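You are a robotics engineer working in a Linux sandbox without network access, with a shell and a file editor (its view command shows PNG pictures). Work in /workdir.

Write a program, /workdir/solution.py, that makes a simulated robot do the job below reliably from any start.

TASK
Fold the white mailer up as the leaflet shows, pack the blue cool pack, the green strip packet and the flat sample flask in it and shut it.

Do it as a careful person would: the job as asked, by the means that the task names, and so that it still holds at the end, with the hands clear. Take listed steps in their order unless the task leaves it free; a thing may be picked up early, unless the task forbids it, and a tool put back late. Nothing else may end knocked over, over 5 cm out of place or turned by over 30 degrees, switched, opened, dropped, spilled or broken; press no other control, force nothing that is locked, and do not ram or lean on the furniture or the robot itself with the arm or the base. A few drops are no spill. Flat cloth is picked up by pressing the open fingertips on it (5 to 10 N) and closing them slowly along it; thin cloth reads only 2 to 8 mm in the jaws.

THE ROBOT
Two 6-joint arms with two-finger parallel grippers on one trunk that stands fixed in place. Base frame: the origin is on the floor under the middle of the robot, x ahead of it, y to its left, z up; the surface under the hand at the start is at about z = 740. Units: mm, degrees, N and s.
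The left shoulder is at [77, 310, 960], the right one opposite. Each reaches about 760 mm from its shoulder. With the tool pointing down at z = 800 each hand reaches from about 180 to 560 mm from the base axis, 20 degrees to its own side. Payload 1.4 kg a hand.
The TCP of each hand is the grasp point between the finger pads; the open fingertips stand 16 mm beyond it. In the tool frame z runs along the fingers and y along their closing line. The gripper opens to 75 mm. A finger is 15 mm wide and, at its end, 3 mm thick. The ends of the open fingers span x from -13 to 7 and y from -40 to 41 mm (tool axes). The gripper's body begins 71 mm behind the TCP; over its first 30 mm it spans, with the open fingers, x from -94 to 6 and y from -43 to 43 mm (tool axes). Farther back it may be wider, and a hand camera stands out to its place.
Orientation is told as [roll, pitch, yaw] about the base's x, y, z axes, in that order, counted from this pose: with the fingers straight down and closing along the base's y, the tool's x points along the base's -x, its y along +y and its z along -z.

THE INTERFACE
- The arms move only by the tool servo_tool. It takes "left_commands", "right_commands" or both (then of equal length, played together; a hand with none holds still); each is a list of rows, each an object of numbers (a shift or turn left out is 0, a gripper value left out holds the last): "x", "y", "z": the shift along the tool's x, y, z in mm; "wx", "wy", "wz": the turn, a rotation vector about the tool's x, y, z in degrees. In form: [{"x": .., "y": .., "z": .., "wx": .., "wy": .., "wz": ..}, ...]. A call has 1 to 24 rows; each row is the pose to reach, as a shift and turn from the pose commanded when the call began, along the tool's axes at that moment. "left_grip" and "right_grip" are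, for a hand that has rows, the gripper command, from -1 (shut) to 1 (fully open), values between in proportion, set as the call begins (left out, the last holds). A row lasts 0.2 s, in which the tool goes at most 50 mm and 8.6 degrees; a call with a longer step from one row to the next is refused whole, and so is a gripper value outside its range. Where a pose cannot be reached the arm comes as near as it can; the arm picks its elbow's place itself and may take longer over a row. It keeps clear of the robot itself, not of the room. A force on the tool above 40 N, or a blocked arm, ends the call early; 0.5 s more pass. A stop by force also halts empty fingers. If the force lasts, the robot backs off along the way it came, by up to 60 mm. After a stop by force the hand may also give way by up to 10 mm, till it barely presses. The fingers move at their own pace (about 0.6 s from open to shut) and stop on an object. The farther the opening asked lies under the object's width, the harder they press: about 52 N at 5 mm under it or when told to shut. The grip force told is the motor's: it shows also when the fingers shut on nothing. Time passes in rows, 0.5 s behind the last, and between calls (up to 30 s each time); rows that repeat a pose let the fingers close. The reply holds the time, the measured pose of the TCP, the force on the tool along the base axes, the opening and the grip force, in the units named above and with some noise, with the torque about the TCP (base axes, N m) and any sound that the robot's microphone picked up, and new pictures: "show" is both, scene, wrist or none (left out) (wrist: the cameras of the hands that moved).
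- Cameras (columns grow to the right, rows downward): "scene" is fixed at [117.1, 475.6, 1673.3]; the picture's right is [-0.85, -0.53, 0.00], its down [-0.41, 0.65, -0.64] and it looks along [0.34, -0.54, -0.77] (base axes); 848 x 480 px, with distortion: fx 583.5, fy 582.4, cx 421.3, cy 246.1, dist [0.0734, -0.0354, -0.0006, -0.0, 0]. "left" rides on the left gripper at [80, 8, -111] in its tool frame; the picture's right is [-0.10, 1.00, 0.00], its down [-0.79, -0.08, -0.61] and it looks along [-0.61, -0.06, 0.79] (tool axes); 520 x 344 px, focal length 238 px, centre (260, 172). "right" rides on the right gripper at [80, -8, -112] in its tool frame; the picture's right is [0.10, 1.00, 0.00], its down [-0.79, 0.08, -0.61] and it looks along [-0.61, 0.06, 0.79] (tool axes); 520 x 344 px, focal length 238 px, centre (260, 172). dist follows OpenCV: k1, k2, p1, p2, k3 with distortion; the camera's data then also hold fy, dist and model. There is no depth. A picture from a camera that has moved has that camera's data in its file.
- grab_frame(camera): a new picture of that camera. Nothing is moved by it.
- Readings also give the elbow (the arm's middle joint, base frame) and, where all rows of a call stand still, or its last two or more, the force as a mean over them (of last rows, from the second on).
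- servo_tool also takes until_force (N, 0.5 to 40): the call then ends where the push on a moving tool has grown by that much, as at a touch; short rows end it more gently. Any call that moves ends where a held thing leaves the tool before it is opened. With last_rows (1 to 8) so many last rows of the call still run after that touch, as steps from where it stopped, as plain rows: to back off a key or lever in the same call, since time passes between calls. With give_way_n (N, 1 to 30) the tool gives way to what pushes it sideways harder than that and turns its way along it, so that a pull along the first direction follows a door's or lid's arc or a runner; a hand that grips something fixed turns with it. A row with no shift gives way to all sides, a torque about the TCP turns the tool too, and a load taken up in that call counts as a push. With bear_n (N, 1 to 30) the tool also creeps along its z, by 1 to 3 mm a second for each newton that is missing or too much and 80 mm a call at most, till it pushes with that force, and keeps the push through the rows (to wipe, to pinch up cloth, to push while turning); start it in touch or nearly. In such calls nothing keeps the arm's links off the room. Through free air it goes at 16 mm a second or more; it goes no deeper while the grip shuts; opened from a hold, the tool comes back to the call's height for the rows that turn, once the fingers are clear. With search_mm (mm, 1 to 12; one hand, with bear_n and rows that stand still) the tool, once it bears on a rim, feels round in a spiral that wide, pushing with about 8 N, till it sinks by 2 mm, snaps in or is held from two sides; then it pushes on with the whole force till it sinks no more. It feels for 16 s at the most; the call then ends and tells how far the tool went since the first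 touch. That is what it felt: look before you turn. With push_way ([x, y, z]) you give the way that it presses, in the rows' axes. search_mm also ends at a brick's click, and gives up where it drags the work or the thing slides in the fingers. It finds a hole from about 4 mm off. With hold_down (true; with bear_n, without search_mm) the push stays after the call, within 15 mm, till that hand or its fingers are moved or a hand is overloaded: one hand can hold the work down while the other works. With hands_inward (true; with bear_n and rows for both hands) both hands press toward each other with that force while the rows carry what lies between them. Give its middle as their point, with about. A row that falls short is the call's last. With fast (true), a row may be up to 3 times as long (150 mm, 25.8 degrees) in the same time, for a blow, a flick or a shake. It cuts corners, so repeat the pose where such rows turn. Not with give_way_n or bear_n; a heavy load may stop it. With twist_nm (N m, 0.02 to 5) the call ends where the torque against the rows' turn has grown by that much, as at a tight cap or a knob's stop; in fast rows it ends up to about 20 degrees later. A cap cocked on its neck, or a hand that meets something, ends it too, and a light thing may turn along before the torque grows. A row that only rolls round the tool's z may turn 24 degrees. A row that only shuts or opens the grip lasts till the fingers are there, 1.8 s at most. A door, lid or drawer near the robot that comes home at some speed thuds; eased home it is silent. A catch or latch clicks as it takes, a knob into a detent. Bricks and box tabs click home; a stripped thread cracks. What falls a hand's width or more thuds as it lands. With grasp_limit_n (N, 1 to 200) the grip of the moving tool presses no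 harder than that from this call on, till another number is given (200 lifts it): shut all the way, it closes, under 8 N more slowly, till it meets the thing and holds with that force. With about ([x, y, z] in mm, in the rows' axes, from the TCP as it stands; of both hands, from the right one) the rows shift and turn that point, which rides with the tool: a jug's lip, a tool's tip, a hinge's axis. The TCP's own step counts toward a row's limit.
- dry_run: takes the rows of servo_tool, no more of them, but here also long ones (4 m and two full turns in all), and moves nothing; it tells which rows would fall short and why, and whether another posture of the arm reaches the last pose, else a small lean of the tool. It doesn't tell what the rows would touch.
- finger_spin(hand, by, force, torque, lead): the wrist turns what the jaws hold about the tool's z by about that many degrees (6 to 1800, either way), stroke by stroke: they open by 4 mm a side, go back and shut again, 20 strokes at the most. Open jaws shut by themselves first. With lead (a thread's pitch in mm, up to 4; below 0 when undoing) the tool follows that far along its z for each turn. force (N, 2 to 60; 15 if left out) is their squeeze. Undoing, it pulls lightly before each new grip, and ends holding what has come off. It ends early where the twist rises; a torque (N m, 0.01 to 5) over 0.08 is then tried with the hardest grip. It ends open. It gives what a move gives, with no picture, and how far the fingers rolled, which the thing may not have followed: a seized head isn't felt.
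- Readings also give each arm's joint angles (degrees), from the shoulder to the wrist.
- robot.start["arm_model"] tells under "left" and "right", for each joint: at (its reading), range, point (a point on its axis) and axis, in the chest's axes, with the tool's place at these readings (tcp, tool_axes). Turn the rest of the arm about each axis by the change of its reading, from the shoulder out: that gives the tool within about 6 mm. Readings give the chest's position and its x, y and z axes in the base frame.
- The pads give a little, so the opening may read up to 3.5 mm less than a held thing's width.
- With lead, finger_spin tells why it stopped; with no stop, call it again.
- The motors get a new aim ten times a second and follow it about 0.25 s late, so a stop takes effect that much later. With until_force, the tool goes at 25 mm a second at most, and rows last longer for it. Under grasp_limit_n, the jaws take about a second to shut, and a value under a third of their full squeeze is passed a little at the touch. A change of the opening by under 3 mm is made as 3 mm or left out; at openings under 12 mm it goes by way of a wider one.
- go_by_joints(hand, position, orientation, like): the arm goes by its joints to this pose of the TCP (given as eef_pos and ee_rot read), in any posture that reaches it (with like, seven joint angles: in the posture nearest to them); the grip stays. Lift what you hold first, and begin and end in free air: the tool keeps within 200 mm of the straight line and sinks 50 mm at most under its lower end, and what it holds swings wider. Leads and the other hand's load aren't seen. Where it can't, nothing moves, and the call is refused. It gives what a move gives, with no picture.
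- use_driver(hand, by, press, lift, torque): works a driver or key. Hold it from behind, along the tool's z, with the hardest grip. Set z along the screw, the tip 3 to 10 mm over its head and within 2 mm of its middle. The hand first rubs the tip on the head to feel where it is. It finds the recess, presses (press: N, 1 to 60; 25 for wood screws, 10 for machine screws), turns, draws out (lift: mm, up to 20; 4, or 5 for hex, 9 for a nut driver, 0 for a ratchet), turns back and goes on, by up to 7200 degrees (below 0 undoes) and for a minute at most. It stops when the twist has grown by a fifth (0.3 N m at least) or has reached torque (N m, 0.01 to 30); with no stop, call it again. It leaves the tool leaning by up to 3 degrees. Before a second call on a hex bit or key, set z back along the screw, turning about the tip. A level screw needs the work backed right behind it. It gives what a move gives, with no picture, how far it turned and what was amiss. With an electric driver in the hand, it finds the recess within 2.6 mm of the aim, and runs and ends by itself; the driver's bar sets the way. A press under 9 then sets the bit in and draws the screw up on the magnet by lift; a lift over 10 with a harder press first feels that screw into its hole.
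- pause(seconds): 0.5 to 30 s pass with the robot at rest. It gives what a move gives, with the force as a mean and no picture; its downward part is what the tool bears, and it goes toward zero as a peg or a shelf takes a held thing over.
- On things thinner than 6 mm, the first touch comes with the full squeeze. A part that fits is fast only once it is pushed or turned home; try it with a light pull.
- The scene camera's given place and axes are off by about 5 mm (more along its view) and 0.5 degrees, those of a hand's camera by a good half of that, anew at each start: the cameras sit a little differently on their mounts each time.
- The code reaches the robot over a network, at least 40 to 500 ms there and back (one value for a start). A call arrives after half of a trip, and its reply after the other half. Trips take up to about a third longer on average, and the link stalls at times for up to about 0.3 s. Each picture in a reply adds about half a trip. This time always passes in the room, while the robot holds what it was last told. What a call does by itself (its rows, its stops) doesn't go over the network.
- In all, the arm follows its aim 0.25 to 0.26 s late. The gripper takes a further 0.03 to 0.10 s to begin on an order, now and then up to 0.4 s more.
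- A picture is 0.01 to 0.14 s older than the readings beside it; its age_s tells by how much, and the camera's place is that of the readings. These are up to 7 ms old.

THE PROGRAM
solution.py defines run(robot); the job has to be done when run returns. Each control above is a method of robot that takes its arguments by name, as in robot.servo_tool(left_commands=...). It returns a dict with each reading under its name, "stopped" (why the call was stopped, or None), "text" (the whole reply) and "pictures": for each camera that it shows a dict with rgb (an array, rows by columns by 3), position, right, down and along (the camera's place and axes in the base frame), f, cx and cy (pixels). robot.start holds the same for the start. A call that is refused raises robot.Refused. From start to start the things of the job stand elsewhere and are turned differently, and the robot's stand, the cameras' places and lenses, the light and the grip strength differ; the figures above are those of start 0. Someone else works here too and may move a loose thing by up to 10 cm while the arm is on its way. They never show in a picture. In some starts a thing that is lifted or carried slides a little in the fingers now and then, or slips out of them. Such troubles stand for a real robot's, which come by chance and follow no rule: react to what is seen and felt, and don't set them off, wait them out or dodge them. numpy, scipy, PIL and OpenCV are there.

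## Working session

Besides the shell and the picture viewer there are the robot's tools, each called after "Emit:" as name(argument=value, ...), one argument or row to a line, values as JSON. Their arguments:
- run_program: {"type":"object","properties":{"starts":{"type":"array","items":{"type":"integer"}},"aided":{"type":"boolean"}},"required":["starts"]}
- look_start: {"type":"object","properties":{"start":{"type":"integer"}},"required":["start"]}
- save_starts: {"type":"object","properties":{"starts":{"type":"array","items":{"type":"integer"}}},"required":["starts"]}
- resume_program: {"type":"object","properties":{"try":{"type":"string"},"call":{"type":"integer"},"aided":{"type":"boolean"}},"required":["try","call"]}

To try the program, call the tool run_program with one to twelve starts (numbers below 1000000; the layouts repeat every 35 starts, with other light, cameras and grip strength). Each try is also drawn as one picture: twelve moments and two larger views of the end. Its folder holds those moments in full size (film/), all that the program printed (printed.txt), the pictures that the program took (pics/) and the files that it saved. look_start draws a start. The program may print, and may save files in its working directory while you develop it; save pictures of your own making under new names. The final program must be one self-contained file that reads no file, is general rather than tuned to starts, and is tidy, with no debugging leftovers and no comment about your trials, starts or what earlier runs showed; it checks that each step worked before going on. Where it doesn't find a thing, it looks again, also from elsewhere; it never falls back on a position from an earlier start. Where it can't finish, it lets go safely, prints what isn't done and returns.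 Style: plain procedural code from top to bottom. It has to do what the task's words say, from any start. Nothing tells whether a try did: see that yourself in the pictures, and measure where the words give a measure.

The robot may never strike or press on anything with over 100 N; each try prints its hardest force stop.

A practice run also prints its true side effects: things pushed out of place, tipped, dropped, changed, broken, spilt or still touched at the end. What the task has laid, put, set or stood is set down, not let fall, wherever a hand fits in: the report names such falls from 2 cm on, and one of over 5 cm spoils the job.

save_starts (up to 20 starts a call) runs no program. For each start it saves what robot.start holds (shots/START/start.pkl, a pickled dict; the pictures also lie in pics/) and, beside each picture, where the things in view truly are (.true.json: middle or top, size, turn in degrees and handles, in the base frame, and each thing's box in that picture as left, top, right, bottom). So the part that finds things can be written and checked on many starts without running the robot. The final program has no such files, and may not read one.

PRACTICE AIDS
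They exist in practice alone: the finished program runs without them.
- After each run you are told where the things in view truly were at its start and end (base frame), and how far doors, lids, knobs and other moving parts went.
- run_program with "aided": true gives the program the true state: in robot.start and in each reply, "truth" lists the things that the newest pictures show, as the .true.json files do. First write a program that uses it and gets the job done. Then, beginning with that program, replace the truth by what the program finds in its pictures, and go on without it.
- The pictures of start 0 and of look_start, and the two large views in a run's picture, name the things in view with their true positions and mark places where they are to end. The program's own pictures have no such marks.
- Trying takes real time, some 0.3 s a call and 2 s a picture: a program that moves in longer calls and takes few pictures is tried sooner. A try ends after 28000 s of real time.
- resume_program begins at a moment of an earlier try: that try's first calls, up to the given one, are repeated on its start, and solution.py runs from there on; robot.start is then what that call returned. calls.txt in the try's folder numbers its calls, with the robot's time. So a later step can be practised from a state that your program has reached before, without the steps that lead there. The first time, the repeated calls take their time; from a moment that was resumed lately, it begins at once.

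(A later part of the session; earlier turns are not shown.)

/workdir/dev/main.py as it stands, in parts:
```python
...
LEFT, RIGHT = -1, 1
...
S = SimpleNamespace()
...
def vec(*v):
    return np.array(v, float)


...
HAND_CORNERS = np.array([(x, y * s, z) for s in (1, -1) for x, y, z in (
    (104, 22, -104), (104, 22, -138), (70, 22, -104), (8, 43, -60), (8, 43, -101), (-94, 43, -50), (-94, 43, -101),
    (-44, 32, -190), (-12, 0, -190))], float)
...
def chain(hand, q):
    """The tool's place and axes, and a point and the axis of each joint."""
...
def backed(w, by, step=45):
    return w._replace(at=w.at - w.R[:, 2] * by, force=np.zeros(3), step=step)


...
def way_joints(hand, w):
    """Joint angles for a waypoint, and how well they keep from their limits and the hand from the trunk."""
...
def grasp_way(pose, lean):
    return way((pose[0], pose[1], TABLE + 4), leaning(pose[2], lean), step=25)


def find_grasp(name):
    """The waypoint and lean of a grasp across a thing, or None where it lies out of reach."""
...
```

```bash
cd /workdir/dev; cat build.py; cat harness.py 2>/dev/null | head -120; sed -n '/^def recover/,$p' main.py | head -120; tail -90 main.py
```

```text
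import sys
src=open('/workdir/dev/main.py').read()
if len(sys.argv)>1:
    src+=open('/workdir/dev/harness.py').read()+'\n\n'+(open(sys.argv[1]).read() if sys.argv[1].endswith('.py') else sys.argv[1])+'\n'
compile(src,'s','exec'); open('/workdir/solution.py','w').write(src)


# ================================================================ dev harness
import os, pickle, glob, time, re, traceback
np.set_printoptions(precision=1, suppress=True, linewidth=200)
ORDER = ['front wall', 'back wall', 'lid', 'tuck flap'] + [s + ' ' + n for s in ('left', 'right') for n in ('front ear', 'back ear', 'outer wall', 'wall top', 'inner wall', 'lid wing')]
SHORT = ['F', 'B', 'Lid', 'Tk'] + [s + n for s in 'lr' for n in ('fe', 'be', 'O', 'T', 'I', 'W')]
KEYS = ['front', 'back', 'lid', 'flap'] + [(n, s) for s in (-1, 1) for n in ('front ear', 'back ear', 'outer', 'top', 'inner', 'wing')]
D = SimpleNamespace(n=0, T={}, t=0, f=None, t0=time.time(), verbose=True, strict=True, fits=[], score=0, seen={})
START = int((re.findall(r'start(\d+)', os.getcwd()) or [0])[-1])


def log(*a):
    print(f'[{D.n} {D.t:.0f}s]', *a, file=D.f, flush=True)


def tbox():
    m = D.T['white mailer']
    return vec(*m['centre'][:2], m['yaw'])


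def tfolds():
    return {k: D.T['white mailer ' + n]['now'] for k, n in zip(KEYS, ORDER) if 'white mailer ' + n in D.T}


def tline():
    if 'white mailer' not in D.T:
        return ''
    m = D.T['white mailer']
    return f"box {m['centre'][0]:.0f} {m['centre'][1]:.0f} {m['yaw']:.0f}" + (f" tilt{m['tilt']}" if m['tilt'] else '') + ' ' + ' '.join(
        f"{k}={D.T['white mailer ' + n]['now']:.0f}" for k, n in zip(SHORT, ORDER) if 'white mailer ' + n in D.T and abs(D.T['white mailer ' + n]['now']) > 1.5)


def tip_line(h):
    M = rz(-S.box[2])
    return f"{'LR'[h > 0]} aim{to_box(S.aim[h].at + S.aim[h].R @ (TIP - S.aim[h].point)).round().astype(int)} tip{to_box(point_now(h)).round().astype(int)} f{(M @ felt_force(h)).round().astype(int)} w{width(h):.0f} ft{np.linalg.norm(S.reply[NAME[h] + '_ft_force']):.0f}" + (f" g{S.reply[NAME[h] + '_grip_force']:.0f}" if width(h) > 8 and S.reply[NAME[h] + '_grip_force'] > 2 else '')


def items_moved():
    out = []
    for n in TNAME.values():
        if n in D.T:
            now = vec(*D.T[n]['centre'], D.T[n]['yaw'], D.T[n]['tilt'])
            if np.abs(now - D.seen.setdefault(n, now)).max() > 2:
                out.append(f"{n.split()[-1]}@{now.astype(int)}")
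                D.seen[n] = now
    return out


class Proxy:
    def __init__(s, robot):
        s.robot, s.start, s.Refused = robot, robot.start, robot.Refused
        s.note(robot.start)

    def note(s, r):
        for t in r.get('truth') or []:
            D.T[t['name']] = t
        D.t = r.get('t', D.t)

    def __getattr__(s, name):
        def call(**kw):
            r = getattr(s.robot, name)(**kw)
            D.n += 1
            s.note(r)
            if name == 'servo_tool':
                S.reply = r
                snd = [l[:200] for l in r['text'].split('\n') if re.search('sound|heard|click|thud|short', l)]
                if D.verbose or r['stopped'] or snd:
                    log(*[tip_line(h) for h in NAME if NAME[h] + '_commands' in kw], '|', tline(), *snd, *items_moved(), *(['STOP ' + r['stopped'][:80]] if r['stopped'] else []))
            return r
        return call


def keep():
    os.makedirs('st', exist_ok=True)
    d = {k: v for k, v in S.__dict__.items() if k not in ('robot', 'shots')}
    d['reply'] = {k: v for k, v in S.reply.items() if k != 'pictures'}
    d['aim'] = {h: tuple(w) for h, w in S.aim.items()}
    d['holds'] = {h: g.__name__ for h, g in S.holds.items()}
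    pickle.dump((d, D.T), open(f'st/{D.n}.pkl', 'wb'))


def setup(robot, res=None):
    D.f = open('log.txt', 'w')
    if res:
        d, D.T = pickle.load(open(glob.glob(f'/workdir/runs/{res[0]}')[0] + f'/st/{res[1]}.pkl', 'rb'))
        S.__dict__.update({"half_done": {}, "astray": set(), **d})
        S.aim = {h: Way(*w) for h, w in S.aim.items()}
        S.holds = {h: globals()[g] for h, g in S.holds.items()}
        D.n = res[1]
        S.robot = Proxy(robot)
    else:
        begin(Proxy(robot))


def scene(tag=''):
    if not DRY: S.robot.grab_frame(camera='scene')


_fit = fit_mailer


def fit_mailer(shot, loose=None, *a, **kw):
    before = S.box.copy()
    p0 = shot_chain(shot)[0]
    st = pickle.dumps(dict(n=D.n, shot=tuple(shot._replace(rgb=shot.rgb.astype(np.uint8), contrast=None, table=None)), loose=loose, kw=kw, tone=S.tone, box=S.box, folds=S.folds, offset=S.offset, play=S.play, mount=S.mount, doubt=S.doubt,
        tbox=tbox() if 'white mailer' in D.T else None, tfolds=tfolds()))
    os.makedirs('fits', exist_ok=True); open(f'fits/{D.n:03d}_{len(D.fits):03d}.pkl', 'wb').write(st); D.fits.append(0)
    n = _fit(shot, loose, *a, **kw)
    e = S.box - tbox() if 'white mailer' in D.T else S.box
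    log('FIT', 'LR'[shot.hand > 0], f'{D.score:.2f}', n, 'dbox', (S.box - before).round().astype(int), 'err', vec(e[0], e[1], wrap(e[2])).round().astype(int), 'dtcp', (shot_chain(shot)[0] - p0).round().astype(int),
        *[f'{k}={S.folds[k]:.0f}/{tfolds().get(k)}' for k in loose or {}])
    return n


_match = match_mailer


def match_mailer(shots, loose, starts):
    r = _match(shots, loose, starts)
def tuck_flap():
    """The right hand squeezes the flap under the lid and lowers it behind the front wall; the left presses the lid."""
    locate(LEFT, RIGHT)
    if S.folds["flap"] < 25:
        raise Failed("the flap does not stay bent")
    lid = squeeze_flap()
    held = way(point_now(RIGHT), S.aim[RIGHT].R, step=20)
    move({RIGHT: [pushing(swung(held, angle - lid), 0, .7, -5.3) for angle in np.linspace(lid, 72, 8)[1:]]})
    move({LEFT: [raised(shutting_way(70, 0), 15, 70), shutting_way(78, 0), shutting_way(79, 5)]})
    move({RIGHT: [backed(S.aim[RIGHT], 5, 10), backed(S.aim[RIGHT], 45, 20)], LEFT: [shutting_way(80, 6)]},
         {RIGHT: width(RIGHT) + 8})
    move({RIGHT: departure(RIGHT, raised(shifted(S.aim[RIGHT], 40, 0, 0), 40)), LEFT: [shutting_way(90, 12)]})
    S.robot.pause(seconds=25)
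    S.folds.update(lid=86, flap=95)
    move({LEFT: departure(LEFT, raised(S.aim[LEFT], 3, 20), raised(S.aim[LEFT], 60))}, dwell=1)


def stands_open():
    locate(LEFT, RIGHT)
    return S.folds["lid"] < 65 or any(map(shows_in_box, SIZE))


def close_lid():
    if S.folds["flap"] and not stands_open():
        return
    if S.folds["flap"] < 32:
        crease_flap()
    tuck_flap()
    if stands_open():
        raise Failed("the flap did not go in")


def press_lid():
    w = box_way((5, -38, 65.6), leaning(170, 15), (0, 0, -10))
    move({LEFT: [home(LEFT)]})
    move({RIGHT: [raised(w, 60, 70), raised(w, 20, 20), raised(w, 0, 12), w]}, {RIGHT: 0}, dwell=1)
    S.robot.pause(seconds=8)
    move({RIGHT: departure(RIGHT, raised(w, 0), raised(w, 60))}, dwell=3)
    S.folds.update(lid=88, flap=92)
    if stands_open() or S.folds["lid"] < 80:
        raise Failed("the lid does not stay shut")


# ---------------------------------------------------------------- the job

STEPS = (("find the mailer", survey), ("find the things to pack", find_items),
         *((f"lay the {name} aside", clear_away, name) for name in SIZE),
         ("slide the blank into place", slide_blank),
         ("raise the front wall", raise_front), ("crease the front wall", crease_front),
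         ("raise the back wall", raise_back), ("crease the back wall", crease_back),
         ("fold the right back ear", fold_back_ear, RIGHT), ("fold the left front ear", fold_front_ear, LEFT),
         ("fold the right front ear", fold_front_ear, RIGHT), ("fold the left back ear", fold_back_ear, LEFT),
         ("roll the left side wall", roll_side, LEFT), ("roll the right side wall", roll_side, RIGHT),
         ("turn the box for packing", set_for_packing), *((f"pack the {name}", pack, name) for name in SIZE),
         ("fold the right wing", fold_wing, RIGHT), ("fold the left wing", fold_wing, LEFT),
         ("tuck the flap in", close_lid), ("press the lid shut", press_lid))


def withdraw():
    """Opens both hands and takes them out of whatever they are in."""
    S.holds.clear()
    for hand in NAME:
        w = S.aim[hand]
        low = point_now(hand)[2] < TABLE + 215
        for ways, grips in (([raised(w, 0)] * 2, {hand: max(width(hand) + 10, 35)}),
                            ([backed(w, 90 * low)], {}), (departure(hand, backed(w, 90 * low))[1:], {})):
            try:
                move({hand: ways}, grips, dwell=1, grasp_limit_n=200)
            except Failed as trouble:
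                print(f"While withdrawing the {NAME[hand]} hand: {trouble}")


def attempt(what, step, *arguments):
    for _ in range(4):
        try:
            step(*arguments)
            return True
        except (Failed, S.robot.Refused) as trouble:
            print(f"Could not {what}: {trouble}")
            withdraw()
    return False


def run(robot):
    begin(robot)
    for k, step in enumerate(STEPS):
        if not attempt(*step):
            print("Not done:", "; ".join(what for what, *_ in STEPS[k:]))
            return
    print("The mailer is folded, packed and shut.")
```

```bash
cd /workdir/dev; python build.py "LAST=4"
```

```text
(no output)
```

Emit:
run_program(
  starts=[103],
  aided=true,
)

```text
start 103: the program ran to its end; ended at 143 s after 93 calls; force stops 0; side effects: none; picture: runs/074_start103/film.png
truly, at the start (base frame, mm): white mailer middle [326.0, 113.0, 741.0], turned -108.0 degrees; blue cool pack middle [261.0, 358.0, 748.0], turned 136.0 degrees; white mailer inside top [330.0, 111.0, 743.0], turned -108.0 degrees; green strip packet middle [494.0, 306.0, 748.0], turned 57.0 degrees; flat sample flask middle [412.0, -165.0, 750.0], turned 56.0 degrees; white mailer right outer wall middle [285.0, -11.0, 741.0], turned to -0.0 degrees (shut 90.0, open 0.0); white mailer right wall top middle [274.0, -44.0, 741.0], turned to 0.0 degrees (shut 90.0, open 0.0); white mailer right inner wall middle [263.0, -76.0, 741.0], turned to 0.0 degrees (shut 90.0, open 0.0); white mailer right front ear middle [209.0, 26.0, 741.0], turned to -0.0 degrees (shut 90.0, open 0.0); white mailer right back ear middle [368.0, -26.0, 741.0], turned to 0.0 degrees (shut 90.0, open 0.0); white mailer front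 wall middle [245.0, 139.0, 741.0], turned to 0.0 degrees (shut 90.0, open 0.0); white mailer left front ear middle [283.0, 252.0, 741.0], turned to -0.0 degrees (shut 90.0, open 0.0); white mailer back wall middle [407.0, 86.0, 741.0], turned to -0.0 degrees (shut 90.0, open 0.0); white mailer right lid wing middle [452.0, -45.0, 741.0], turned to 0.0 degrees (shut 90.0, open 0.0); white mailer left wall top middle [377.0, 269.0, 741.0], turned to 0.0 degrees (shut 90.0, open 0.0); white mailer left outer wall middle [366.0, 236.0, 741.0], turned to -0.0 degrees (shut 90.0, open 0.0)
truly, at the end (base frame, mm): white mailer middle [326.0, 113.0, 741.0], turned -108.0 degrees; blue cool pack middle [409.0, 448.0, 748.0], turned 179.0 degrees; white mailer inside top [330.0, 111.0, 743.0], turned -108.0 degrees; green strip packet middle [529.0, 410.0, 748.0], turned -1.0 degrees; flat sample flask middle [431.0, -413.0, 750.0], turned -1.0 degrees; white mailer left front ear middle [283.0, 252.0, 741.0], turned to -0.0 degrees (shut 90.0, open 0.0); white mailer left inner wall middle [388.0, 302.0, 741.0], turned to 0.0 degrees (shut 90.0, open 0.0); white mailer left wall top middle [377.0, 269.0, 741.0], turned to 0.0 degrees (shut 90.0, open 0.0); white mailer left outer wall middle [366.0, 236.0, 741.0], turned to -0.0 degrees (shut 90.0, open 0.0); white mailer front wall middle [245.0, 139.0, 741.0], turned to 0.0 degrees (shut 90.0, open 0.0); white mailer left back ear middle [443.0, 199.0, 741.0], turned to 0.0 degrees (shut 90.0, open 0.0); white mailer right inner wall middle [263.0, -76.0, 741.0], turned to 0.0 degrees (shut 90.0, open 0.0); white mailer back wall middle [407.0, 86.0, 741.0], turned to -0.0 degrees (shut 90.0, open 0.0); white mailer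 right wall top middle [274.0, -44.0, 741.0], turned to 0.0 degrees (shut 90.0, open 0.0); white mailer left lid wing middle [521.0, 164.0, 741.0], turned to 0.0 degrees (shut 90.0, open 0.0); white mailer right back ear middle [368.0, -26.0, 741.0], turned to 0.0 degrees (shut 90.0, open 0.0)
truly, parts that move: white mailer right outer wall turns from 90 (shut) to 0 (open) degrees: -0 at the start, -0 to -0 on the way, -0 at the end; white mailer right wall top turns from 90 (shut) to 0 (open) degrees: 0 at the start, 0 to 0 on the way, 0 at the end; white mailer right inner wall turns from 90 (shut) to 0 (open) degrees: 0 at the start, 0 to 0 on the way, 0 at the end; white mailer right front ear turns from 90 (shut) to 0 (open) degrees: -0 at the start, -0 to -0 on the way, -0 at the end; white mailer right back ear turns from 90 (shut) to 0 (open) degrees: 0 at the start, 0 to 0 on the way, 0 at the end; white mailer front wall turns from 90 (shut) to 0 (open) degrees: 0 at the start, 0 to 0 on the way, 0 at the end; white mailer left front ear turns from 90 (shut) to 0 (open) degrees: -0 at the start, -0 to -0 on the way, -0 at the end; white mailer back wall turns from 90 (shut) to 0 (open) degrees: -0 at the start, -0 to -0 on the way, -0 at the end
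Could not lay the cool pack aside: row 3 is out of reach
While withdrawing the left hand: row 5 is out of reach
Could not lay the cool pack aside: row 3 is out of reach
While withdrawing the left hand: row 5 is out of reach
Could not lay the cool pack aside: row 3 is out of reach
While withdrawing the left hand: row 5 is out of reach
```

```bash
cd /workdir/dev; grep -v FIT ../runs/074_start103/log.txt | cut -c1-420 | sed -n 18,75p
```

```text
[33 43s] SPOT cool pack False 0.38 None true ([261.0, 358.0, 748.0], -44.0)
[34 45s] L aim[-209 -182  230] tip[-205 -182  229] f[-1  0  1] w75 ft2 | box 326 113 -108 
[35 45s] SPOT cool pack True 0.92 [267.6 361.7 -46. ] true ([261.0, 358.0, 748.0], -44.0)
[36 47s] L aim[-165  -61  230] tip[-163  -62  231] f[-1  0 -1] w75 ft1 | box 326 113 -108 
[37 47s] SPOT strip packet True 0.95 [504.7 311.4  58. ] true ([494.0, 306.0, 748.0], 57.0)
[38 49s] R aim[385 123 230] tip[384 123 230] f[0 0 0] w75 ft1 | box 326 113 -108 
[39 49s] SPOT flask True 0.90 [ 408.6 -180.9   58. ] true ([412.0, -165.0, 750.0], 56.0)
[39 49s] STEP 1 find the things to pack ok real 46s box 326 113 -108 
[40 53s] L aim[-210 -137   89] tip[-208 -137   89] f[0 0 0] w75 ft1 | box 326 113 -108 
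[41 53s] SPOT cool pack True 0.95 [268.8 361.7 -46. ] true ([261.0, 358.0, 748.0], -44.0)
[42 55s] L aim[-214 -142    4] tip[-211 -138   44] f[ -2   5 -32] w75 ft1 | box 326 113 -108  left hand out of reach, approached as far as the arm can: row 3 (row 3: the arm would meet the robot's body; short by 10.0 mm and 0.0 degrees)
[42 55s] FAILED <run_path>.Failed: row 3 is out of reach box 326 113 -108 
[44 57s] L aim[-211 -138   44] tip[-207 -142   42] f[0 0 1] w75 ft1 | box 326 113 -108 
[45 58s] L aim[-208 -131  134] tip[-202 -132  134] f[-1  0  0] w75 ft2 | box 326 113 -108 
[46 60s] L aim[-31   6 233] tip[-118 -111  192] f[ 43  47 -24] w75 ft2 | box 326 113 -108  left hand out of reach, approached as far as the arm can: row 5 (row 5: joint 6 at its end (1 is at the shoulder); short by 5.0 mm and 14.0 degrees)
[47 62s] R aim[384 123 230] tip[384 124 230] f[0 0 0] w75 ft1 | box 326 113 -108 
[48 63s] R aim[384 123 230] tip[384 124 230] f[0 0 0] w75 ft1 | box 326 113 -108 
[49 66s] R aim[236  97 228] tip[238  91 227] f[0 1 0] w75 ft3 | box 326 113 -108 
[50 67s] L aim[-210 -136   89] tip[-208 -137   90] f[ 0  0 -1] w75 ft1 | box 326 113 -108 
[51 69s] L aim[-210 -136   89] tip[-208 -137   90] f[ 0  0 -1] w75 ft1 | box 326 113 -108 
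[52 69s] SPOT cool pack True 0.94 [268.7 361.4 -46. ] true ([261.0, 358.0, 748.0], -44.0)
[53 71s] L aim[-213 -142    4] tip[-211 -137   43] f[ -2   5 -31] w75 ft2 | box 326 113 -108  left hand out of reach, approached as far as the arm can: row 3 (row 3: the arm would meet the robot's body; short by 9.0 mm and 0.0 degrees)
[53 71s] FAILED <run_path>.Failed: row 3 is out of reach box 326 113 -108 
[55 73s] L aim[-211 -137   43] tip[-209 -141   42] f[0 0 0] w75 ft1 | box 326 113 -108 
[56 75s] L aim[-207 -130  133] tip[-203 -137  134] f[ 0  1 -2] w75 ft1 | box 326 113 -108 
[57 77s] L aim[-31   6 233] tip[-116 -109  195] f[ 41  45 -23] w75 ft1 | box 326 113 -108  left hand out of reach, approached as far as the arm can: row 5 (row 5: joint 6 at its end (1 is at the shoulder); short by 5.0 mm and 14.0 degrees)
[58 78s] R aim[238  91 227] tip[237  90 227] f[0 0 0] w75 ft1 | box 326 113 -108 
[59 80s] R aim[238  91 227] tip[237  90 227] f[0 0 0] w75 ft2 | box 326 113 -108 
[60 81s] R aim[236  97 228] tip[238  93 226] f[0 1 0] w75 ft2 | box 326 113 -108 
[61 83s] L aim[-210 -136   89] tip[-209 -137   89] f[ 0  0 -1] w75 ft1 | box 326 113 -108 
[62 84s] L aim[-210 -136   89] tip[-209 -137   89] f[ 0  0 -1] w75 ft2 | box 326 113 -108 
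[63 84s] SPOT cool pack True 0.94 [268.6 361.5 -46. ] true ([261.0, 358.0, 748.0], -44.0)
[64 86s] L aim[-213 -142    4] tip[-210 -138   43] f[ -2   5 -31] w75 ft2 | box 326 113 -108  left hand out of reach, approached as far as the arm can: row 3 (row 3: the arm would meet the robot's body; short by 10.0 mm and 0.0 degrees)
[64 86s] FAILED <run_path>.Failed: row 3 is out of reach box 326 113 -108 
[66 88s] L aim[-210 -138   43] tip[-209 -142   42] f[0 0 1] w75 ft2 | box 326 113 -108 
[67 90s] L aim[-206 -131  133] tip[-206 -132  135] f[ 0  0 -1] w75 ft1 | box 326 113 -108 
[68 92s] L aim[-31   6 233] tip[-117 -110  191] f[ 42  45 -23] w75 ft1 | box 326 113 -108  left hand out of reach, approached as far as the arm can: row 5 (row 5: joint 6 at its end (1 is at the shoulder); short by 4.0 mm and 13.0 degrees)
[69 94s] R aim[238  93 226] tip[238  93 226] f[0 0 0] w75 ft1 | box 326 113 -108 
[70 95s] R aim[238  93 226] tip[238  93 226] f[0 0 0] w75 ft1 | box 326 113 -108 
[71 96s] R aim[236  97 228] tip[237  95 227] f[0 0 0] w75 ft1 | box 326 113 -108 
[72 98s] L aim[-210 -136   89] tip[-202 -135   89] f[-1  0 -1] w75 ft1 | box 326 113 -108 
[73 99s] L aim[-210 -136   89] tip[-202 -135   89] f[-1  0 -1] w75 ft1 | box 326 113 -108 
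[74 99s] SPOT cool pack True 0.95 [268.7 361.5 -42. ] true ([261.0, 358.0, 748.0], -44.0)
[75 104s] L aim[-213 -142    4] tip[-217 -139    7] f[ 0  0 -2] w75 ft1 | box 326 113 -108 
[76 108s] L aim[-213 -142    4] tip[-216 -139    5] f[0 0 0] w52 ft1 g12 | box 326 113 -108  pack@[263 361 749 137   0]
[77 110s] L aim[-345  -27    5] tip[-345  -26    6] f[0 0 0] w52 ft3 g11 | box 326 113 -108  pack@[409 447 749 179   0]
[78 111s] L aim[-345  -27    5] tip[-346  -25    5] f[0 0 0] w61 ft1 | box 326 113 -108 
[79 113s] L aim[-181 -109  190] tip[-180 -105  189] f[ 0 -1  1] w61 ft1 | box 326 113 -108 
[79 113s] STEP 2 lay the cool pack aside ok real 104s box 326 113 -108 
[80 115s] L aim[-226   94   88] tip[-228   92   93] f[ 0  1 -2] w75 ft0 | box 326 113 -108 
[81 115s] SPOT strip packet True 0.95 [507.3 310.1  58. ] true ([494.0, 306.0, 748.0], 57.0)
[82 118s] L aim[-240  100    4] tip[-241  102    6] f[0 0 0] w75 ft1 | box 326 113 -108 
[83 122s] L aim[-240  100    4] tip[-241  102    4] f[0 0 0] w39 ft1 g13 | box 326 113 -108 
[84 124s] L aim[-345  100    5] tip[-348  105    7] f[ 0 -1  0] w39 ft2 g12 | box 326 113 -108  packet@[530 410 751  -1   1]
[85 126s] L aim[-345  100    5] tip[-347  104    4] f[ 0 -1  1] w48 ft2 | box 326 113 -108  packet@[529 410 748  -1   0]
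[86 128s] L aim[-181 -109  190] tip[-186 -107  190] f[1 0 0] w48 ft1 | box 326 113 -108 
[86 128s] STEP 3 lay the strip packet aside ok real 119s box 326 113 -108 
[87 130s] R aim[271 159  88] tip[273 157  90] f[ 0  0 -1] w75 ft1 | box 326 113 -108 
```

```bash
cd /workdir/dev; sed -n '/^def home/,/^def locate/p' main.py | head -120; sed -n 120,220p harness.py
```

```text
def home(hand):
    return way((290, -320 * hand, TABLE + 190), DOWN, step=70)


def view_way(hand, target, R, distance, slant=18):
    """Puts the hand's camera at a distance from a target, which it sees at a slant from the fingers' direction."""
    eye = target - R @ vec(-sin(slant), 0, cos(slant)) * distance
    return way(eye + R @ (TIP - S.mount[hand][0]), R, step=70)


def lookout(hand):
    """Where a hand waits, above its side of the mailer and with all of it in view."""
    return view_way(hand, vec(np.clip(S.box[0], 380, 450), -65 * hand, TABLE + 60), leaning(75 * hand, 18), 330)


def high_lookout(hand):
    return way((300, -190 * hand, TABLE + 300), leaning(25 * hand, 22), step=70)


def overhead(hand, w):
    """The waypoint between the lookout and a place beside the mailer."""
    tip, spin = w.at + w.R @ (TIP - w.point), turn_of(w.R.T @ lookout(hand).R)
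    ways = [way((tip[0], tip[1], max(tip[2], TABLE + 170)), w.R @ turn(spin * share), step=70)
            for share in (.5, .4, .3, .2, .1, 0)]
    return next((w for w in ways if reachable(hand, [w], 10)), ways[-1])


def approach(hand, *ways):
    return [overhead(hand, ways[0]), ways[0]._replace(step=70), *ways[1:]]


def departure(hand, *ways):
    return [*ways, overhead(hand, (S.aim[hand], *ways)[-1]), lookout(hand)]


def loose_folds():
    """The folds whose angles a picture has to tell, and how doubtful they are."""
    if S.folds["inner", LEFT] or S.folds["inner", RIGHT]:
        return {"lid": 20, "flap": 25} if S.folds["flap"] else {"lid": 4, **S.half_done}
    if S.folds["back"]:
        return {"front": 4, "back": 8, "lid": 4, **S.half_done}
    return {"front": 8} if S.folds["front"] else {}


def recognise(shots, anywhere):
    """Finds the mailer in some pictures, near where it was or anywhere. A creased lid may stand anyhow."""
    loose = loose_folds()
    starts = [vec(*S.box, *(S.folds[name] for name in loose))]
    if S.half_done:
        starts += [vec(*S.box, *(angle if name in S.half_done else S.folds[name] for name in loose))
                   for angle in (10, 90)]
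    if "flap" in loose:
        starts += [vec(*S.box, lid, flap) for lid, flap in ((10, 45), (40, 0), (45, 80), (85, 95))]
    best, share = match_mailer(shots, loose, starts)
    if anywhere:
        shifts = [vec(*(rz(72 * k) @ (75, 0, spin)), *np.zeros(len(loose))) for k in range(5) for spin in (-25, 0, 25)]
        best, share = match_mailer(shots, loose, [best] + [starts[0] + shift for shift in shifts])
        if "flap" in loose:
            best, share = match_mailer(shots, loose, [vec(*best[:3], *start[3:]) for start in starts])
    far = np.linalg.norm((best[:3] - S.box)[:2])
    if share < (.7 if anywhere else .77 if far < 32 else .88 if len(shots) > 1 else 2):
        return False
    doubt_mailer(6 + far, 2 + abs(best[2] - S.box[2]))
    S.folds.update({name: min(angle, 84) if name == "lid" else angle
                    for name, angle in zip(loose, best[3:]) if abs(angle - S.folds[name]) > 8})
    return sum(fit_mailer(shot, loose, guess=best[:3] if shot is shots[0] else None) for shot in shots) > 60


def look(hands, view):
    if any(np.linalg.norm(S.aim[hand].at - view(hand).at) > 25 or width(hand) < 40 for hand in hands):
        move({hand: [view(hand)] for hand in hands}, {hand: 75 for hand in hands}, dwell=1)
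    return [snap(hand) for hand in hands]


def locate(*hands):
    r = _match(shots, loose, starts)
    D.score = r[1]
    if len(starts) > 5 or r[1] < .7: log('MATCH', len(starts), r[0], f'{r[1]:.2f}')
    return r


_search = search


def search(*a):
    r = _search(*a)
    D.score = r[0]
    return r


_spot = spot
TNAME = {'cool pack': 'blue cool pack', 'strip packet': 'green strip packet', 'flask': 'flat sample flask'}


def spot(name, *a):
    D.score = 0
    ok = _spot(name, *a)
    t = D.T.get(TNAME[name])
    log('SPOT', name, ok, f'{D.score:.2f}', S.items.get(name), 'true', t and (t['centre'], wrap(2 * (t['yaw'] + 90 * (t['size'][1] > t['size'][0]))) / 2))
    return ok


_withdraw = withdraw


def withdraw():
    log('FAILED', traceback.format_exc().strip().split('\n')[-1][:200], tline())
    scene()
    _withdraw()


DRY = False
RESUME, FIRST, LAST, SCENES = None, 0, 99, True


def run(robot):
    setup(robot, RESUME)
    for k, step in enumerate(STEPS):
        if FIRST <= k <= LAST:
            ok = attempt(*step)
            if SCENES and k > 4: scene()
            keep()
            log('STEP', k, step[0], 'ok' if ok else 'GAVE UP', f'real {time.time() - D.t0:.0f}s', tline(), *([f'edge {S.edge:.0f} back', S.back[90:211:15]] if k == 0 and ok else []))
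            if not ok:
                return
```

```bash
cd /workdir/dev; cat > t103.py <<'E'
from main import *
np.set_printoptions(precision=1, suppress=True, linewidth=200)
S.items={'cool pack':vec(268.8,361.7,-46)}
for yaw in (-46,-42):
  S.items['cool pack'][2]=yaw
  w,lean=find_grasp('cool pack')
  print('chosen',lean,way_joints(LEFT,w))
  p=w.at-w.R@w.point
  print(HAND_CORNERS@w.R.T+p)
  print(chain(LEFT,way_joints(LEFT,w)[0])[2])
for lean in (10,15,20,25,30,5,0,-5,-10,-15,-20,-25):
  for flip in (0,180):
    w=grasp_way(vec(268.8,361.7,-46+flip),lean)
    print(lean,flip,[ (way_joints(LEFT,x)[0].round(), round(way_joints(LEFT,x)[1],1)) for x in (w,backed(w,85))])
E
python t103.py; grep -rn "dry_run" old/*.py *.py | head -5; grep -rhn "robot's body" ../runs/*/log.txt | cut -c1-330 | head -30
```

```text
chosen 5 (array([-23.4,  12.2, 149.8,  19.7,  94.7, 110.7]), np.float64(5.6049495690062185))
[[332.2 264.4 854.5]
 [334.3 262.2 888.3]
 [308.7 288.7 857.4]
 [248.  321.3 819. ]
 [250.5 318.8 859.9]
 [176.8 395.1 817.9]
 [179.9 391.9 868.7]
 [227.8 358.1 953.1]
 [273.  357.4 950.3]
 [363.9 294.9 854.5]
 [365.9 292.8 888.3]
 [340.3 319.3 857.4]
 [309.9 381.1 819. ]
 [312.4 378.5 859.9]
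 [238.7 454.8 817.9]
 [241.8 451.6 868.7]
 [273.8 402.5 953.1]
 [273.  357.4 950.3]]
[[  60.   300.   960. ]
 [  78.4  307.9  960. ]
 [ 129.8  330.1 1218. ]
 [ 251.5  382.7 1003.4]
 [ 249.4  381.8  929.4]
 [ 249.4  381.8  929.4]]
chosen 0 (array([ -7.6,  18.5, 141.6,  19.9,  90. , -49.6]), np.float64(5.597354936818704))
[[206.2 447.6 864. ]
 [206.2 447.6 898. ]
 [231.5 424.9 864. ]
 [291.6 399.  820. ]
 [291.6 399.  861. ]
 [367.4 330.8 810. ]
 [367.4 330.8 861. ]
 [322.9 356.  950. ]
 [277.7 353.7 950. ]
 [176.8 414.9 864. ]
 [176.8 414.9 898. ]
 [202.1 392.2 864. ]
 [234.1 335.1 820. ]
 [234.1 335.1 861. ]
 [309.9 266.8 810. ]
 [309.9 266.8 861. ]
 [280.1 308.5 950. ]
 [277.7 353.7 950. ]]
[[  60.   300.   960. ]
 [  79.8  302.6  960. ]
 [ 163.   313.8 1210.3]
 [ 301.5  332.3 1000.3]
 [ 301.5  332.3  926.3]
 [ 301.5  332.3  926.3]]
10 0 [(array([-14.,  13., 148.,  14.,  81., -59.]), np.float64(2.5)), (array([-17.,  -5., 141.,  40.,  81., -63.]), np.float64(17.7))]
10 180 [(array([-19.,  13., 148.,  23.,  99., 115.]), np.float64(2.9)), (array([-16.,  -2., 138.,  49.,  99., 119.]), np.float64(-0.6))]
15 0 [(array([-18.,  12., 150.,  12.,  77., -63.]), np.float64(0.5)), (array([-23.,  -7., 143.,  39.,  76., -68.]), np.float64(14.5))]
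15 180 [(array([-15.,  15., 145.,  27., 103., 119.]), np.float64(-1.5)), (array([-11.,   2., 134.,  52., 102., 124.]), np.float64(-6.3))]
20 0 [(array([-22.,  11., 152.,   9.,  72., -66.]), np.float64(-3.0)), (array([-29.,  -8., 145.,  38.,  71., -74.]), np.float64(11.5))]
20 180 [(array([-12.,  18., 142.,  31., 107., 124.]), np.float64(-5.8)), (array([ -6.,   7., 131.,  55., 106., 130.]), np.float64(-11.7))]
25 0 [(array([-26.,  10., 154.,   8.,  66., -70.]), np.float64(-5.9)), (array([-36.,  -8., 146.,  38.,  65., -81.]), np.float64(7.9))]
25 180 [(array([ -8.,  21., 138.,  36., 110., 128.]), np.float64(-10.2)), (array([ -2.,  12., 126.,  59., 108., 135.]), np.float64(-16.8))]
30 0 [(array([-30.,  11., 155.,   7.,  61., -74.]), np.float64(-7.7)), (array([-42.,  -7., 147.,  39.,  60., -88.]), np.float64(2.5))]
30 180 [(array([ -5.,  24., 135.,  41., 113., 133.]), np.float64(-14.6)), (array([  1.,  17., 122.,  63., 111., 140.]), np.float64(-21.6))]
5 0 [(array([-10.,  15., 145.,  17.,  86., -56.]), np.float64(4.6)), (array([-12.,  -2., 138.,  41.,  86., -58.]), np.float64(20.9))]
5 180 [(array([-23.,  12., 150.,  20.,  95., 111.]), np.float64(5.6)), (array([-21.,  -5., 141.,  46.,  95., 113.]), np.float64(5.4))]
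0 0 [(array([ -7.,  18., 142.,  20.,  90., -53.]), np.float64(6.9)), (array([ -7.,   2., 135.,  43.,  90., -53.]), np.float64(24.1))]
0 180 [(array([-28.,  12., 152.,  16.,  90., 106.]), np.float64(4.2)), (array([-28.,  -7., 143.,  43.,  90., 106.]), np.float64(11.0))]
-5 0 [(array([ -4.,  21., 139.,  23.,  94., -50.]), np.float64(9.4)), (array([ -3.,   7., 131.,  45.,  94., -49.]), np.float64(27.4))]
-5 180 [(array([-32.,  12., 153.,  13.,  85., 102.]), np.float64(1.9)), (array([-34.,  -7., 145.,  41.,  85., 100.]), np.float64(8.1))]
-10 0 [(array([ -2.,  25., 136.,  26.,  97., -47.]), np.float64(12.1)), (array([  1.,  12., 127.,  48.,  97., -45.]), np.float64(30.6))]
-10 180 [(array([-36.,  14., 154.,  11.,  80.,  98.]), np.float64(-0.2)), (array([-41.,  -7., 147.,  40.,  80.,  93.]), np.float64(4.8))]
-15 0 [(array([  1.,  28., 132.,  30., 101., -44.]), np.float64(14.9)), (array([  4.,  17., 123.,  51., 100., -41.]), np.float64(32.7))]
-15 180 [(array([-41.,  16., 155.,   9.,  75.,  93.]), np.float64(-2.1)), (array([-47.,  -5., 147.,  38.,  75.,  87.]), np.float64(1.2))]
-20 0 [(array([  3.,  32., 128.,  34., 104., -42.]), np.float64(17.9)), (array([  6.,  23., 118.,  55., 103., -38.]), np.float64(32.9))]
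-20 180 [(array([-45.,  19., 154.,   7.,  70.,  89.]), np.float64(-3.8)), (array([-53.,  -1., 147.,  37.,  70.,  80.]), np.float64(-2.8))]
-25 0 [(array([  4.,  37., 124.,  39., 106., -39.]), np.float64(20.9)), (array([  9.,  28., 113.,  59., 105., -35.]), np.float64(29.4))]
-25 180 [(array([-49.,  22., 154.,   6.,  65.,  85.]), np.float64(-5.2)), (array([-59.,   3., 147.,  37.,  66.,  73.]), np.float64(-7.0))]
old/x3.py:14:        r = S.robot.robot.dry_run(**{NAME[h] + '_commands': rows_for(h, ways)})
xb.py:9:        t=robot.dry_run(**{NAME[hand]+'_commands':rows})['text']
2:[1 2s] left hand would fall short: row 11, 12 (row 11: the arm would meet the robot's body; short by 10.0 mm and 0.0 degrees; no clear posture reaches the last pose from here)
1:[1 2s] 205,290 0,0,0 m 1 [  3  10 154  16  90   3] left hand would fall short: row 1, 2 (row 1: the arm would meet the robot's body; short by 28.0 mm and 0.0 degrees; another posture of the arm reaches
2:[1 2s] 205,290 0,-6,0 m 3 [  3  16 149  22  90   3] left hand would fall short: row 1, 2 (row 1: the arm would meet the robot's body; short by 11.0 mm and 0.0 degrees; another posture of the arm reaches
4:[1 2s] 205,290 -50,0,0 m 1 [ 14   8 157  15  90 -36] left hand would fall short: row 2 (row 2: the arm would meet the robot's body; short by 77.0 mm and 0.0 degrees; no clear posture reaches the last pos
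5:[1 2s] 205,290 50,0,0 m 1 [ -8   7 158  15  90  42] left hand would fall short: row 2 (row 2: the arm would meet the robot's body; short by 77.0 mm and 0.0 degrees; no clear posture reaches the last pos
6:[1 2s] 205,290 90,0,0 m 1 [-13   3 164  14  90  77] left hand would fall short: row 1, 2 (row 1: the arm would meet the robot's body; short by 5.0 mm and 4.0 degrees; no clear posture reaches the last p
7:[1 2s] 205,290 -90,0,0 m 1 [ 20   4 162  14  90 -70] left hand would fall short: row 1, 2 (row 1: the arm would meet the robot's body; short by 5.0 mm and 4.0 degrees; no clear posture reaches the last p
8:[1 2s] 205,290 90,12,0 m 1 [  2   0 164  17 102  92] left hand would fall short: row 1, 2 (row 1: the arm would meet the robot's body; short by 5.0 mm and 4.0 degrees; no clear posture reaches the last p
9:[1 2s] 205,290 -90,12,0 m 1 [  6   0 164  15  78 -84] left hand would fall short: row 1, 2 (row 1: the arm would meet the robot's body; short by 5.0 mm and 4.0 degrees; no clear posture reaches the last p
11:[1 2s] 205,290 0,-10,-90 m 5 [ 17  12 153  24  87 -73] left hand would fall short: row 2 (row 2: the arm would meet the robot's body; short by 74.0 mm and 0.0 degrees; no clear posture reaches the last pos
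12:[1 2s] 205,290 0,-10,90 m 5 [-11  12 154  24  92  79] left hand would fall short: row 2 (row 2: the arm would meet the robot's body; short by 74.0 mm and 0.0 degrees; no clear posture reaches the last pos
50:[51 52s] L aim[-182  332   17] tip[-173  332   65] f[ -3   5 -35] w0 | box 423 -61 6  left hand out of reach, approached as far as the arm can: row 1 (row 1: the arm would meet the robot's body; short by 12.0 mm and 1.0 degrees)
60:[61 64s] L aim[-181  332   17] tip[-175  328   68] f[ -3   6 -37] w0 | box 423 -61 6  left hand out of reach, approached as far as the arm can: row 1 (row 1: the arm would meet the robot's body; short by 17.0 mm and 1.0 degrees)
70:[71 75s] L aim[-181  332   17] tip[-175  334   68] f[ -3   5 -37] w0 | box 423 -61 6  left hand out of reach, approached as far as the arm can: row 1 (row 1: the arm would meet the robot's body; short by 16.0 mm and 1.0 degrees)
166:[165 228s] L aim[-54 -68  81] tip[-51 -56 107] f[  3   0 -16] w2 | box 382 -10 -58 F=85 B=96 Lid=53 Tk=-2 lfe=-9 rfe=-7 rO=2 left hand out of reach, approached as far as the arm can: row 2 (row 2: the arm would meet the robot's body; short by 9.0 mm and 4.0 degrees)
169:[168 230s] L aim[-115 -110  141] tip[-90 -82  74] f[-34 -25  36] w36 | box 366 13 -61 tilt2 F=73 B=114 Lid=45 lfe=-9 rfe=-7 rO=2 left hand out of reach, approached as far as the arm can: row 1 (row 1: the arm would meet the robot's body; short by 19.0 mm and 0.0 degrees)
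184:[183 246s] L aim[-54 -68  81] tip[-66 -51  83] f[  3  -2 -12] w2 | box 300 -54 -53 tilt24 F=77 B=40 Lid=122 lfe=-9 rfe=-7 left hand out of reach, approached as far as the arm can: row 1 (row 1: the arm would meet the robot's body; short by 4.0 mm and 1.0 degrees)
187:[186 248s] L aim[-127  -99  128] tip[-74 -56  67] f[-46 -28  46] w36 | box 298 -56 -53 tilt9 F=78 B=47 Lid=109 lfe=-6 rfe=-7 left hand out of reach, approached as far as the arm can: row 1 (row 1: the arm would meet the robot's body; short by 49.0 mm and 1.0 degrees)
149:[148 205s] L aim[-54 -68  81] tip[-54 -64  89] f[  1   0 -11] w2 | box 420 -4 -54 F=84 B=140 Lid=7 lfe=-8 lbe=-5 rfe=-6 left hand out of reach, approached as far as the arm can: row 2 (row 2: the arm would meet the robot's body; short by 4.0 mm and 2.0 degrees)
152:[151 207s] L aim[-119 -116  124] tip[-72 -69  57] f[-44 -27  40] w36 | box 418 6 -57 tilt2 F=84 B=141 Lid=18 lfe=-8 lbe=-10 rfe=-6 left hand out of reach, approached as far as the arm can: row 1 (row 1: the arm would meet the robot's body; short by 44.0 mm and 0.0 degrees)
172:[168 229s] L aim[-53 -68  81] tip[-56 -66  87] f[  2   1 -12] w2 | box 408 -6 -55 F=84 B=140 Lid=6 lfe=-8 lbe=-6 rfe=-6 left hand out of reach, approached as far as the arm can: row 2 (row 2: the arm would meet the robot's body; short by 7.0 mm and 3.0 degrees)
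175:[171 231s] L aim[-120 -117  124] tip[-114  -93   70] f[-20 -14  24] w35 | box 379 24 -57 tilt21 F=84 B=138 Lid=6 lfe=-8 lbe=-6 rfe=-6 left hand out of reach, approached as far as the arm can: row 2 (row 2: the arm would meet the robot's body; short by 40.0 mm and 0.0 degrees)
157:[156 254s] L aim[-57 -68  81] tip[-57 -65  86] f[  0   0 -11] w2 | box 431 -16 -56 F=84 B=140 Lid=8 lfe=-8 lbe=-5 rfe=-6 left hand out of reach, approached as far as the arm can: row 2 (row 2: the arm would meet the robot's body; short by 3.0 mm and 1.0 degrees)
160:[159 257s] L aim[-121 -116  122] tip[-112  -92   66] f[-21 -15  24] w35 | box 401 12 -57 tilt20 F=84 B=140 Lid=7 lfe=-8 lbe=-9 rfe=-6 left hand out of reach, approached as far as the arm can: row 2 (row 2: the arm would meet the robot's body; short by 46.0 mm and 0.0 degrees)
175:[174 277s] L aim[-54 -68  81] tip[-59 -67  85] f[  3   1 -12] w2 | box 426 -14 -57 F=84 B=140 Lid=6 lfe=-6 lbe=-6 rfe=-6 left hand out of reach, approached as far as the arm can: row 2 (row 2: the arm would meet the robot's body; short by 6.0 mm and 3.0 degrees)
178:[177 280s] L aim[-123 -118  122] tip[-113  -94   63] f[-23 -16  27] w35 | box 394 13 -57 tilt15 F=84 B=141 Lid=8 lfe=-6 lbe=-11 rfe=-6 left hand out of reach, approached as far as the arm can: row 1 (row 1: the arm would meet the robot's body; short by 4.0 mm and 0.0 degrees)
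157:[156 219s] L aim[-51 -68  81] tip[-50 -65  85] f[  0  -1 -10] w2 | box 424 -22 -57 F=84 B=140 Lid=7 lfe=-8 lbe=-6 rfe=-5 left hand out of reach, approached as far as the arm can: row 2 (row 2: the arm would meet the robot's body; short by 5.0 mm and 2.0 degrees)
160:[159 221s] L aim[-115 -116  122] tip[-99 -86  65] f[-26 -17  27] w35 | box 399 2 -58 tilt18 F=84 B=140 Lid=8 lfe=-8 lbe=-9 rfe=-5 left hand out of reach, approached as far as the arm can: row 1 (row 1: the arm would meet the robot's body; short by 11.0 mm and 0.0 degrees)
176:[175 286s] L aim[-54 -68  81] tip[-54 -63  87] f[  0  -1 -11] w2 | box 429 -15 -55 F=85 B=140 Lid=8 lfe=-9 lbe=-5 rfe=-7 left hand out of reach, approached as far as the arm can: row 2 (row 2: the arm would meet the robot's body; short by 3.0 mm and 1.0 degrees)
179:[178 289s] L aim[-118 -115  122] tip[-101  -87   65] f[-25 -17  26] w35 | box 405 9 -56 tilt18 F=85 B=140 Lid=8 lfe=-9 lbe=-10 rfe=-7 left hand out of reach, approached as far as the arm can: row 1 (row 1: the arm would meet the robot's body; short by 9.0 mm and 0.0 degrees)
```

```bash
cd /workdir/dev; cat xb.py; f=$(grep -rl "would fall short" ../runs/*/log.txt); echo $f; for x in $f; do grep -v "would fall" $x | cut -c1-250 | head -5; done; cat dry.py; ls ../shots | wc -l
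```

```text
def run(robot):
    setup(robot); D.verbose=False
    move({h:[home(h)] for h in NAME},dwell=1)
    def probe(hand,ws,label):
        p0,R0=S.command[hand]; rows=[]
        for w in ws:
            p=w.at-w.R@w.point
            rows.append(dict(zip(("x","y","z","wx","wy","wz"),map(float,(*R0.T@(p-p0),*turn_of(R0.T@w.R))))))
        t=robot.dry_run(**{NAME[hand]+'_commands':rows})['text']
        q,m=way_joints(hand,ws[-1])
        log(label,'m',round(m),q.round().astype(int),t[:150].replace('\n',' '))
    for x,y in ((205,290),(235,290),(260,360)):
        for heading,lean,roll in ((0,0,0),(0,-6,0),(30,0,0),(-50,0,0),(50,0,0),(90,0,0),(-90,0,0),(90,12,0),(-90,12,0),(0,-20,-90),(0,-10,-90),(0,-10,90)):
            w=way((x,y,TABLE+4),leaning(heading,lean,roll))
            probe(LEFT,[raised(w,90),w],f'{x},{y} {heading},{lean},{roll}')
../runs/014_start27/log.txt ../runs/057_start3/log.txt
[1 2s] L aim[-130  290  190] tip[-131  290  190] F[1 0 0] w0 R aim[-130 -290  190] tip[-129 -291  190] F[1 0 0] w0 | 
[2 11s] R aim[  0 -40  90] tip[ -2 -39  92] F[-3 -2  0] w0 | 
[2 11s] [289.4 291.5 945.7] [-0.4 -0.4  0.3] t: 17.3
left_eef_pos: [296.4, 291.8, 945.8]
left_ee_rot: [-0.1, -0.2, 0.5]
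[1 2s] 205,290 30,0,0 m 1 [ -4   9 156  15  90  26] every row is in reach
[1 2s] 205,290 0,-20,-90 m 9 [ 15  21 143  35  85 -76] every row is in reach
[1 2s] 235,290 0,0,0 m 1 [  3  15 147  18  90   3] every row is in reach
[1 2s] 235,290 0,-6,0 m 4 [  2  20 141  24  90   2] every row is in reach
[1 2s] 235,290 30,0,0 m 1 [ -3  14 149  17  90  27] every row is in reach
# runs the steps against a fake robot that follows commands exactly: slips in the code, joint limits, clearances.  dry.py START EDGE BACK [v] [first step]
import sys,os,pickle,json,numpy as np
N,EDGE,BACK=map(int,sys.argv[1:4]); V=len(sys.argv)>4
os.makedirs(f'/tmp/dry_start{N}',exist_ok=True); os.chdir(f'/tmp/dry_start{N}'); sys.path.insert(0,'/workdir'); sys.path.insert(0,'/workdir/dev')
import solution as M, geo
from scipy.spatial.transform import Rotation as Ro
from scipy.spatial import cKDTree
T={}
for c in ('scene','left','right'):
    j=json.load(open(f'/workdir/shots/{N}/pics/000_{c}.true.json'))
    for t in (j if isinstance(j,list) else j.get('things',j)): T.setdefault(t['name'],t)
AIM={}; LASTAIM={}
_cf=M.command_for
def command_for(h,w):
    r=_cf(h,w); AIM[h,tuple(r[0].round(2))]=w; return r
M.command_for=command_for
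class Fake:
    Refused=RuntimeError
    def __init__(s):
        s.start=pickle.load(open(f'/workdir/shots/{N}/start.pkl','rb')); s.start.pop('truth',None); s.r=dict(s.start); s.r['text']=''; s.r['stopped']=None; s.t=0; s.cmd=None
    def servo_tool(s,**k):
        rows=len(k.get('left_commands') or k['right_commands']); worst={}; gap=(999,); hits={}
        fr=sys._getframe(4); where=f'{fr.f_code.co_name}:{fr.f_lineno}'
        for i in range(rows):
            now={}
            for h,n in M.NAME.items():
                p,R=s.cmd[h]
                if n+'_commands' in k:
                    r=k[n+'_commands'][i]; p,R=p+R@[r['x'],r['y'],r['z']],R@M.turn([r['wx'],r['wy'],r['wz']])
                    q,m=M.way_joints(h,M.way(p,R,point=(0,0,0)))
                    if m<worst.get(n,(3,))[0]: worst[n]=(round(m),i+1,q.round().astype(int))
                now[h]=p,R; LASTAIM[h]=AIM.get((h,tuple(p.round(2))),LASTAIM.get(h,M.S.aim[h]))
            if not V and np.linalg.norm(now[1][0]-now[-1][0])>300: continue
            C={h:geo.handpts(h,LASTAIM[h],s.r[M.NAME[h]+'_width'])[0] for h in now}
            if np.linalg.norm(now[1][0]-now[-1][0])<420:
                Tr=cKDTree(np.concatenate([v[::3] for v in C[1].values()]))
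                gap=min([gap]+[(round(Tr.query(v[::3],distance_upper_bound=60)[0].min().clip(0,999)),i+1,kk) for kk,v in C[-1].items()])
            if V and rows>3:
                for h,n in M.NAME.items():
                    if n+'_commands' not in k or h in M.S.holds and 'let_go' not in where: continue
                    for part,P in C[h].items():
                        if part[0]!='f' and P[:,2].min()<765: hits.setdefault(f'{n[0]}:{part}/table',[]).append((round(P[:,2].min()-740),i+1))
                        B=(P[::2]-M.from_box((0,0,0)))@M.rz(M.S.box[2])
                        for name,(R,p) in M.panel_frames(M.S.folds).items():
                            if abs(R[2,2]-1)<2e-2 and abs(p[2])<8: continue
                            L=(B-p)@R; o=M.PANELS[name].outline; L=L[(np.abs(L[:,2]-1.3)<12)&(L[:,:2]>o.min(0)-10).all(1)&(L[:,:2]<o.max(0)+10).all(1)]
                            if len(L):
                                d=np.hypot(geo.polydist(L,o),np.maximum(0,np.abs(L[:,2]-1.3)-1.3)).min()
                                if d<9: hits.setdefault(f'{n[0]}:{part[0]}/{geo.nm(name)}',[]).append((round(d),i+1))
        s.cmd=now; s.r=dict(s.r)
        if worst or gap[0]<20 or hits: print(where,f'({rows})',worst or '',f'gap {gap}' if gap[0]<20 else '',*[f'{a}={min(b)[0]}@{b[0][1]}-{b[-1][1]}' for a,b in hits.items()])
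        for h,n in M.NAME.items():
            if n+'_commands' in k:
                w=M.S.aim[h]; p,R=M.chain(h,M.way_joints(h,w)[0]-M.joint_error(h))[:2]
                s.r[n+'_eef_pos']=p; s.r[n+'_ee_rot']=Ro.from_matrix(R@M.DOWN).as_euler('xyz',degrees=True)
                if n+'_grip' in k:
                    s.r[n+'_width']=(k[n+'_grip']+1)*37.5
                    if k[n+'_grip']==-1: s.r[n+'_width']={10:lambda:M.SIZE[fr.f_locals['name']][1],12:lambda:68}.get(k.get('grasp_limit_n'),lambda:4)()
        s.t+=rows*.2+.7; s.r['t']=s.t; s.r['text']='click'; s.r['stopped']=None; return s.r
    def grab_frame(s,camera): s.t+=.8; return {'pictures':s.start['pictures']}
    def pause(s,seconds): s.t+=seconds; return s.r
M.fit_mailer=lambda *a,**k: 200
def search_mailer(shot,reach,*a): return 1,(M.vec(*T['white mailer']['centre'][:2],T['white mailer']['yaw']) if reach==240 else M.S.box)
M.match_mailer=lambda shots,loose,starts:(starts[0],1); M.search_mailer=search_mailer; M.find_mount=lambda s: None
def spot(name,*a):
    t=T.get(M.TNAME[name],dict(centre=(329,-542),yaw=44,size=(2,1))); M.S.items.setdefault(name,M.vec(*t['centre'][:2],t['yaw']+90*(t['size'][1]>t['size'][0]))); return True
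M.spot=spot
SEEN=set()
def in_box(n):
    r=n in SEEN; SEEN.add(n); return r and M.S.folds['lid']<65
M.shows_in_box=in_box
def map_table(s):
    M.S.edge=EDGE; M.S.back=np.where(np.abs(M.MAP_Y)<230,BACK,1000); M.S.room=np.minimum((M.MAP_X-EDGE)[:,None],500-np.abs(M.MAP_Y))
M.map_table=map_table
_setup=M.setup
def setup(robot,res=None):
    _setup(robot,None); robot.cmd=dict(M.S.command)
M.setup=setup; M.DRY=True; M.FIRST=0; M.keep=lambda:0
if os.environ.get('LAST'): M.LAST=int(os.environ['LAST'])
f=Fake(); M.run(f); print(N,'sim time',round(f.t),'calls',M.D.n,M.S.items.values() if M.LAST<9 else '')
35
```

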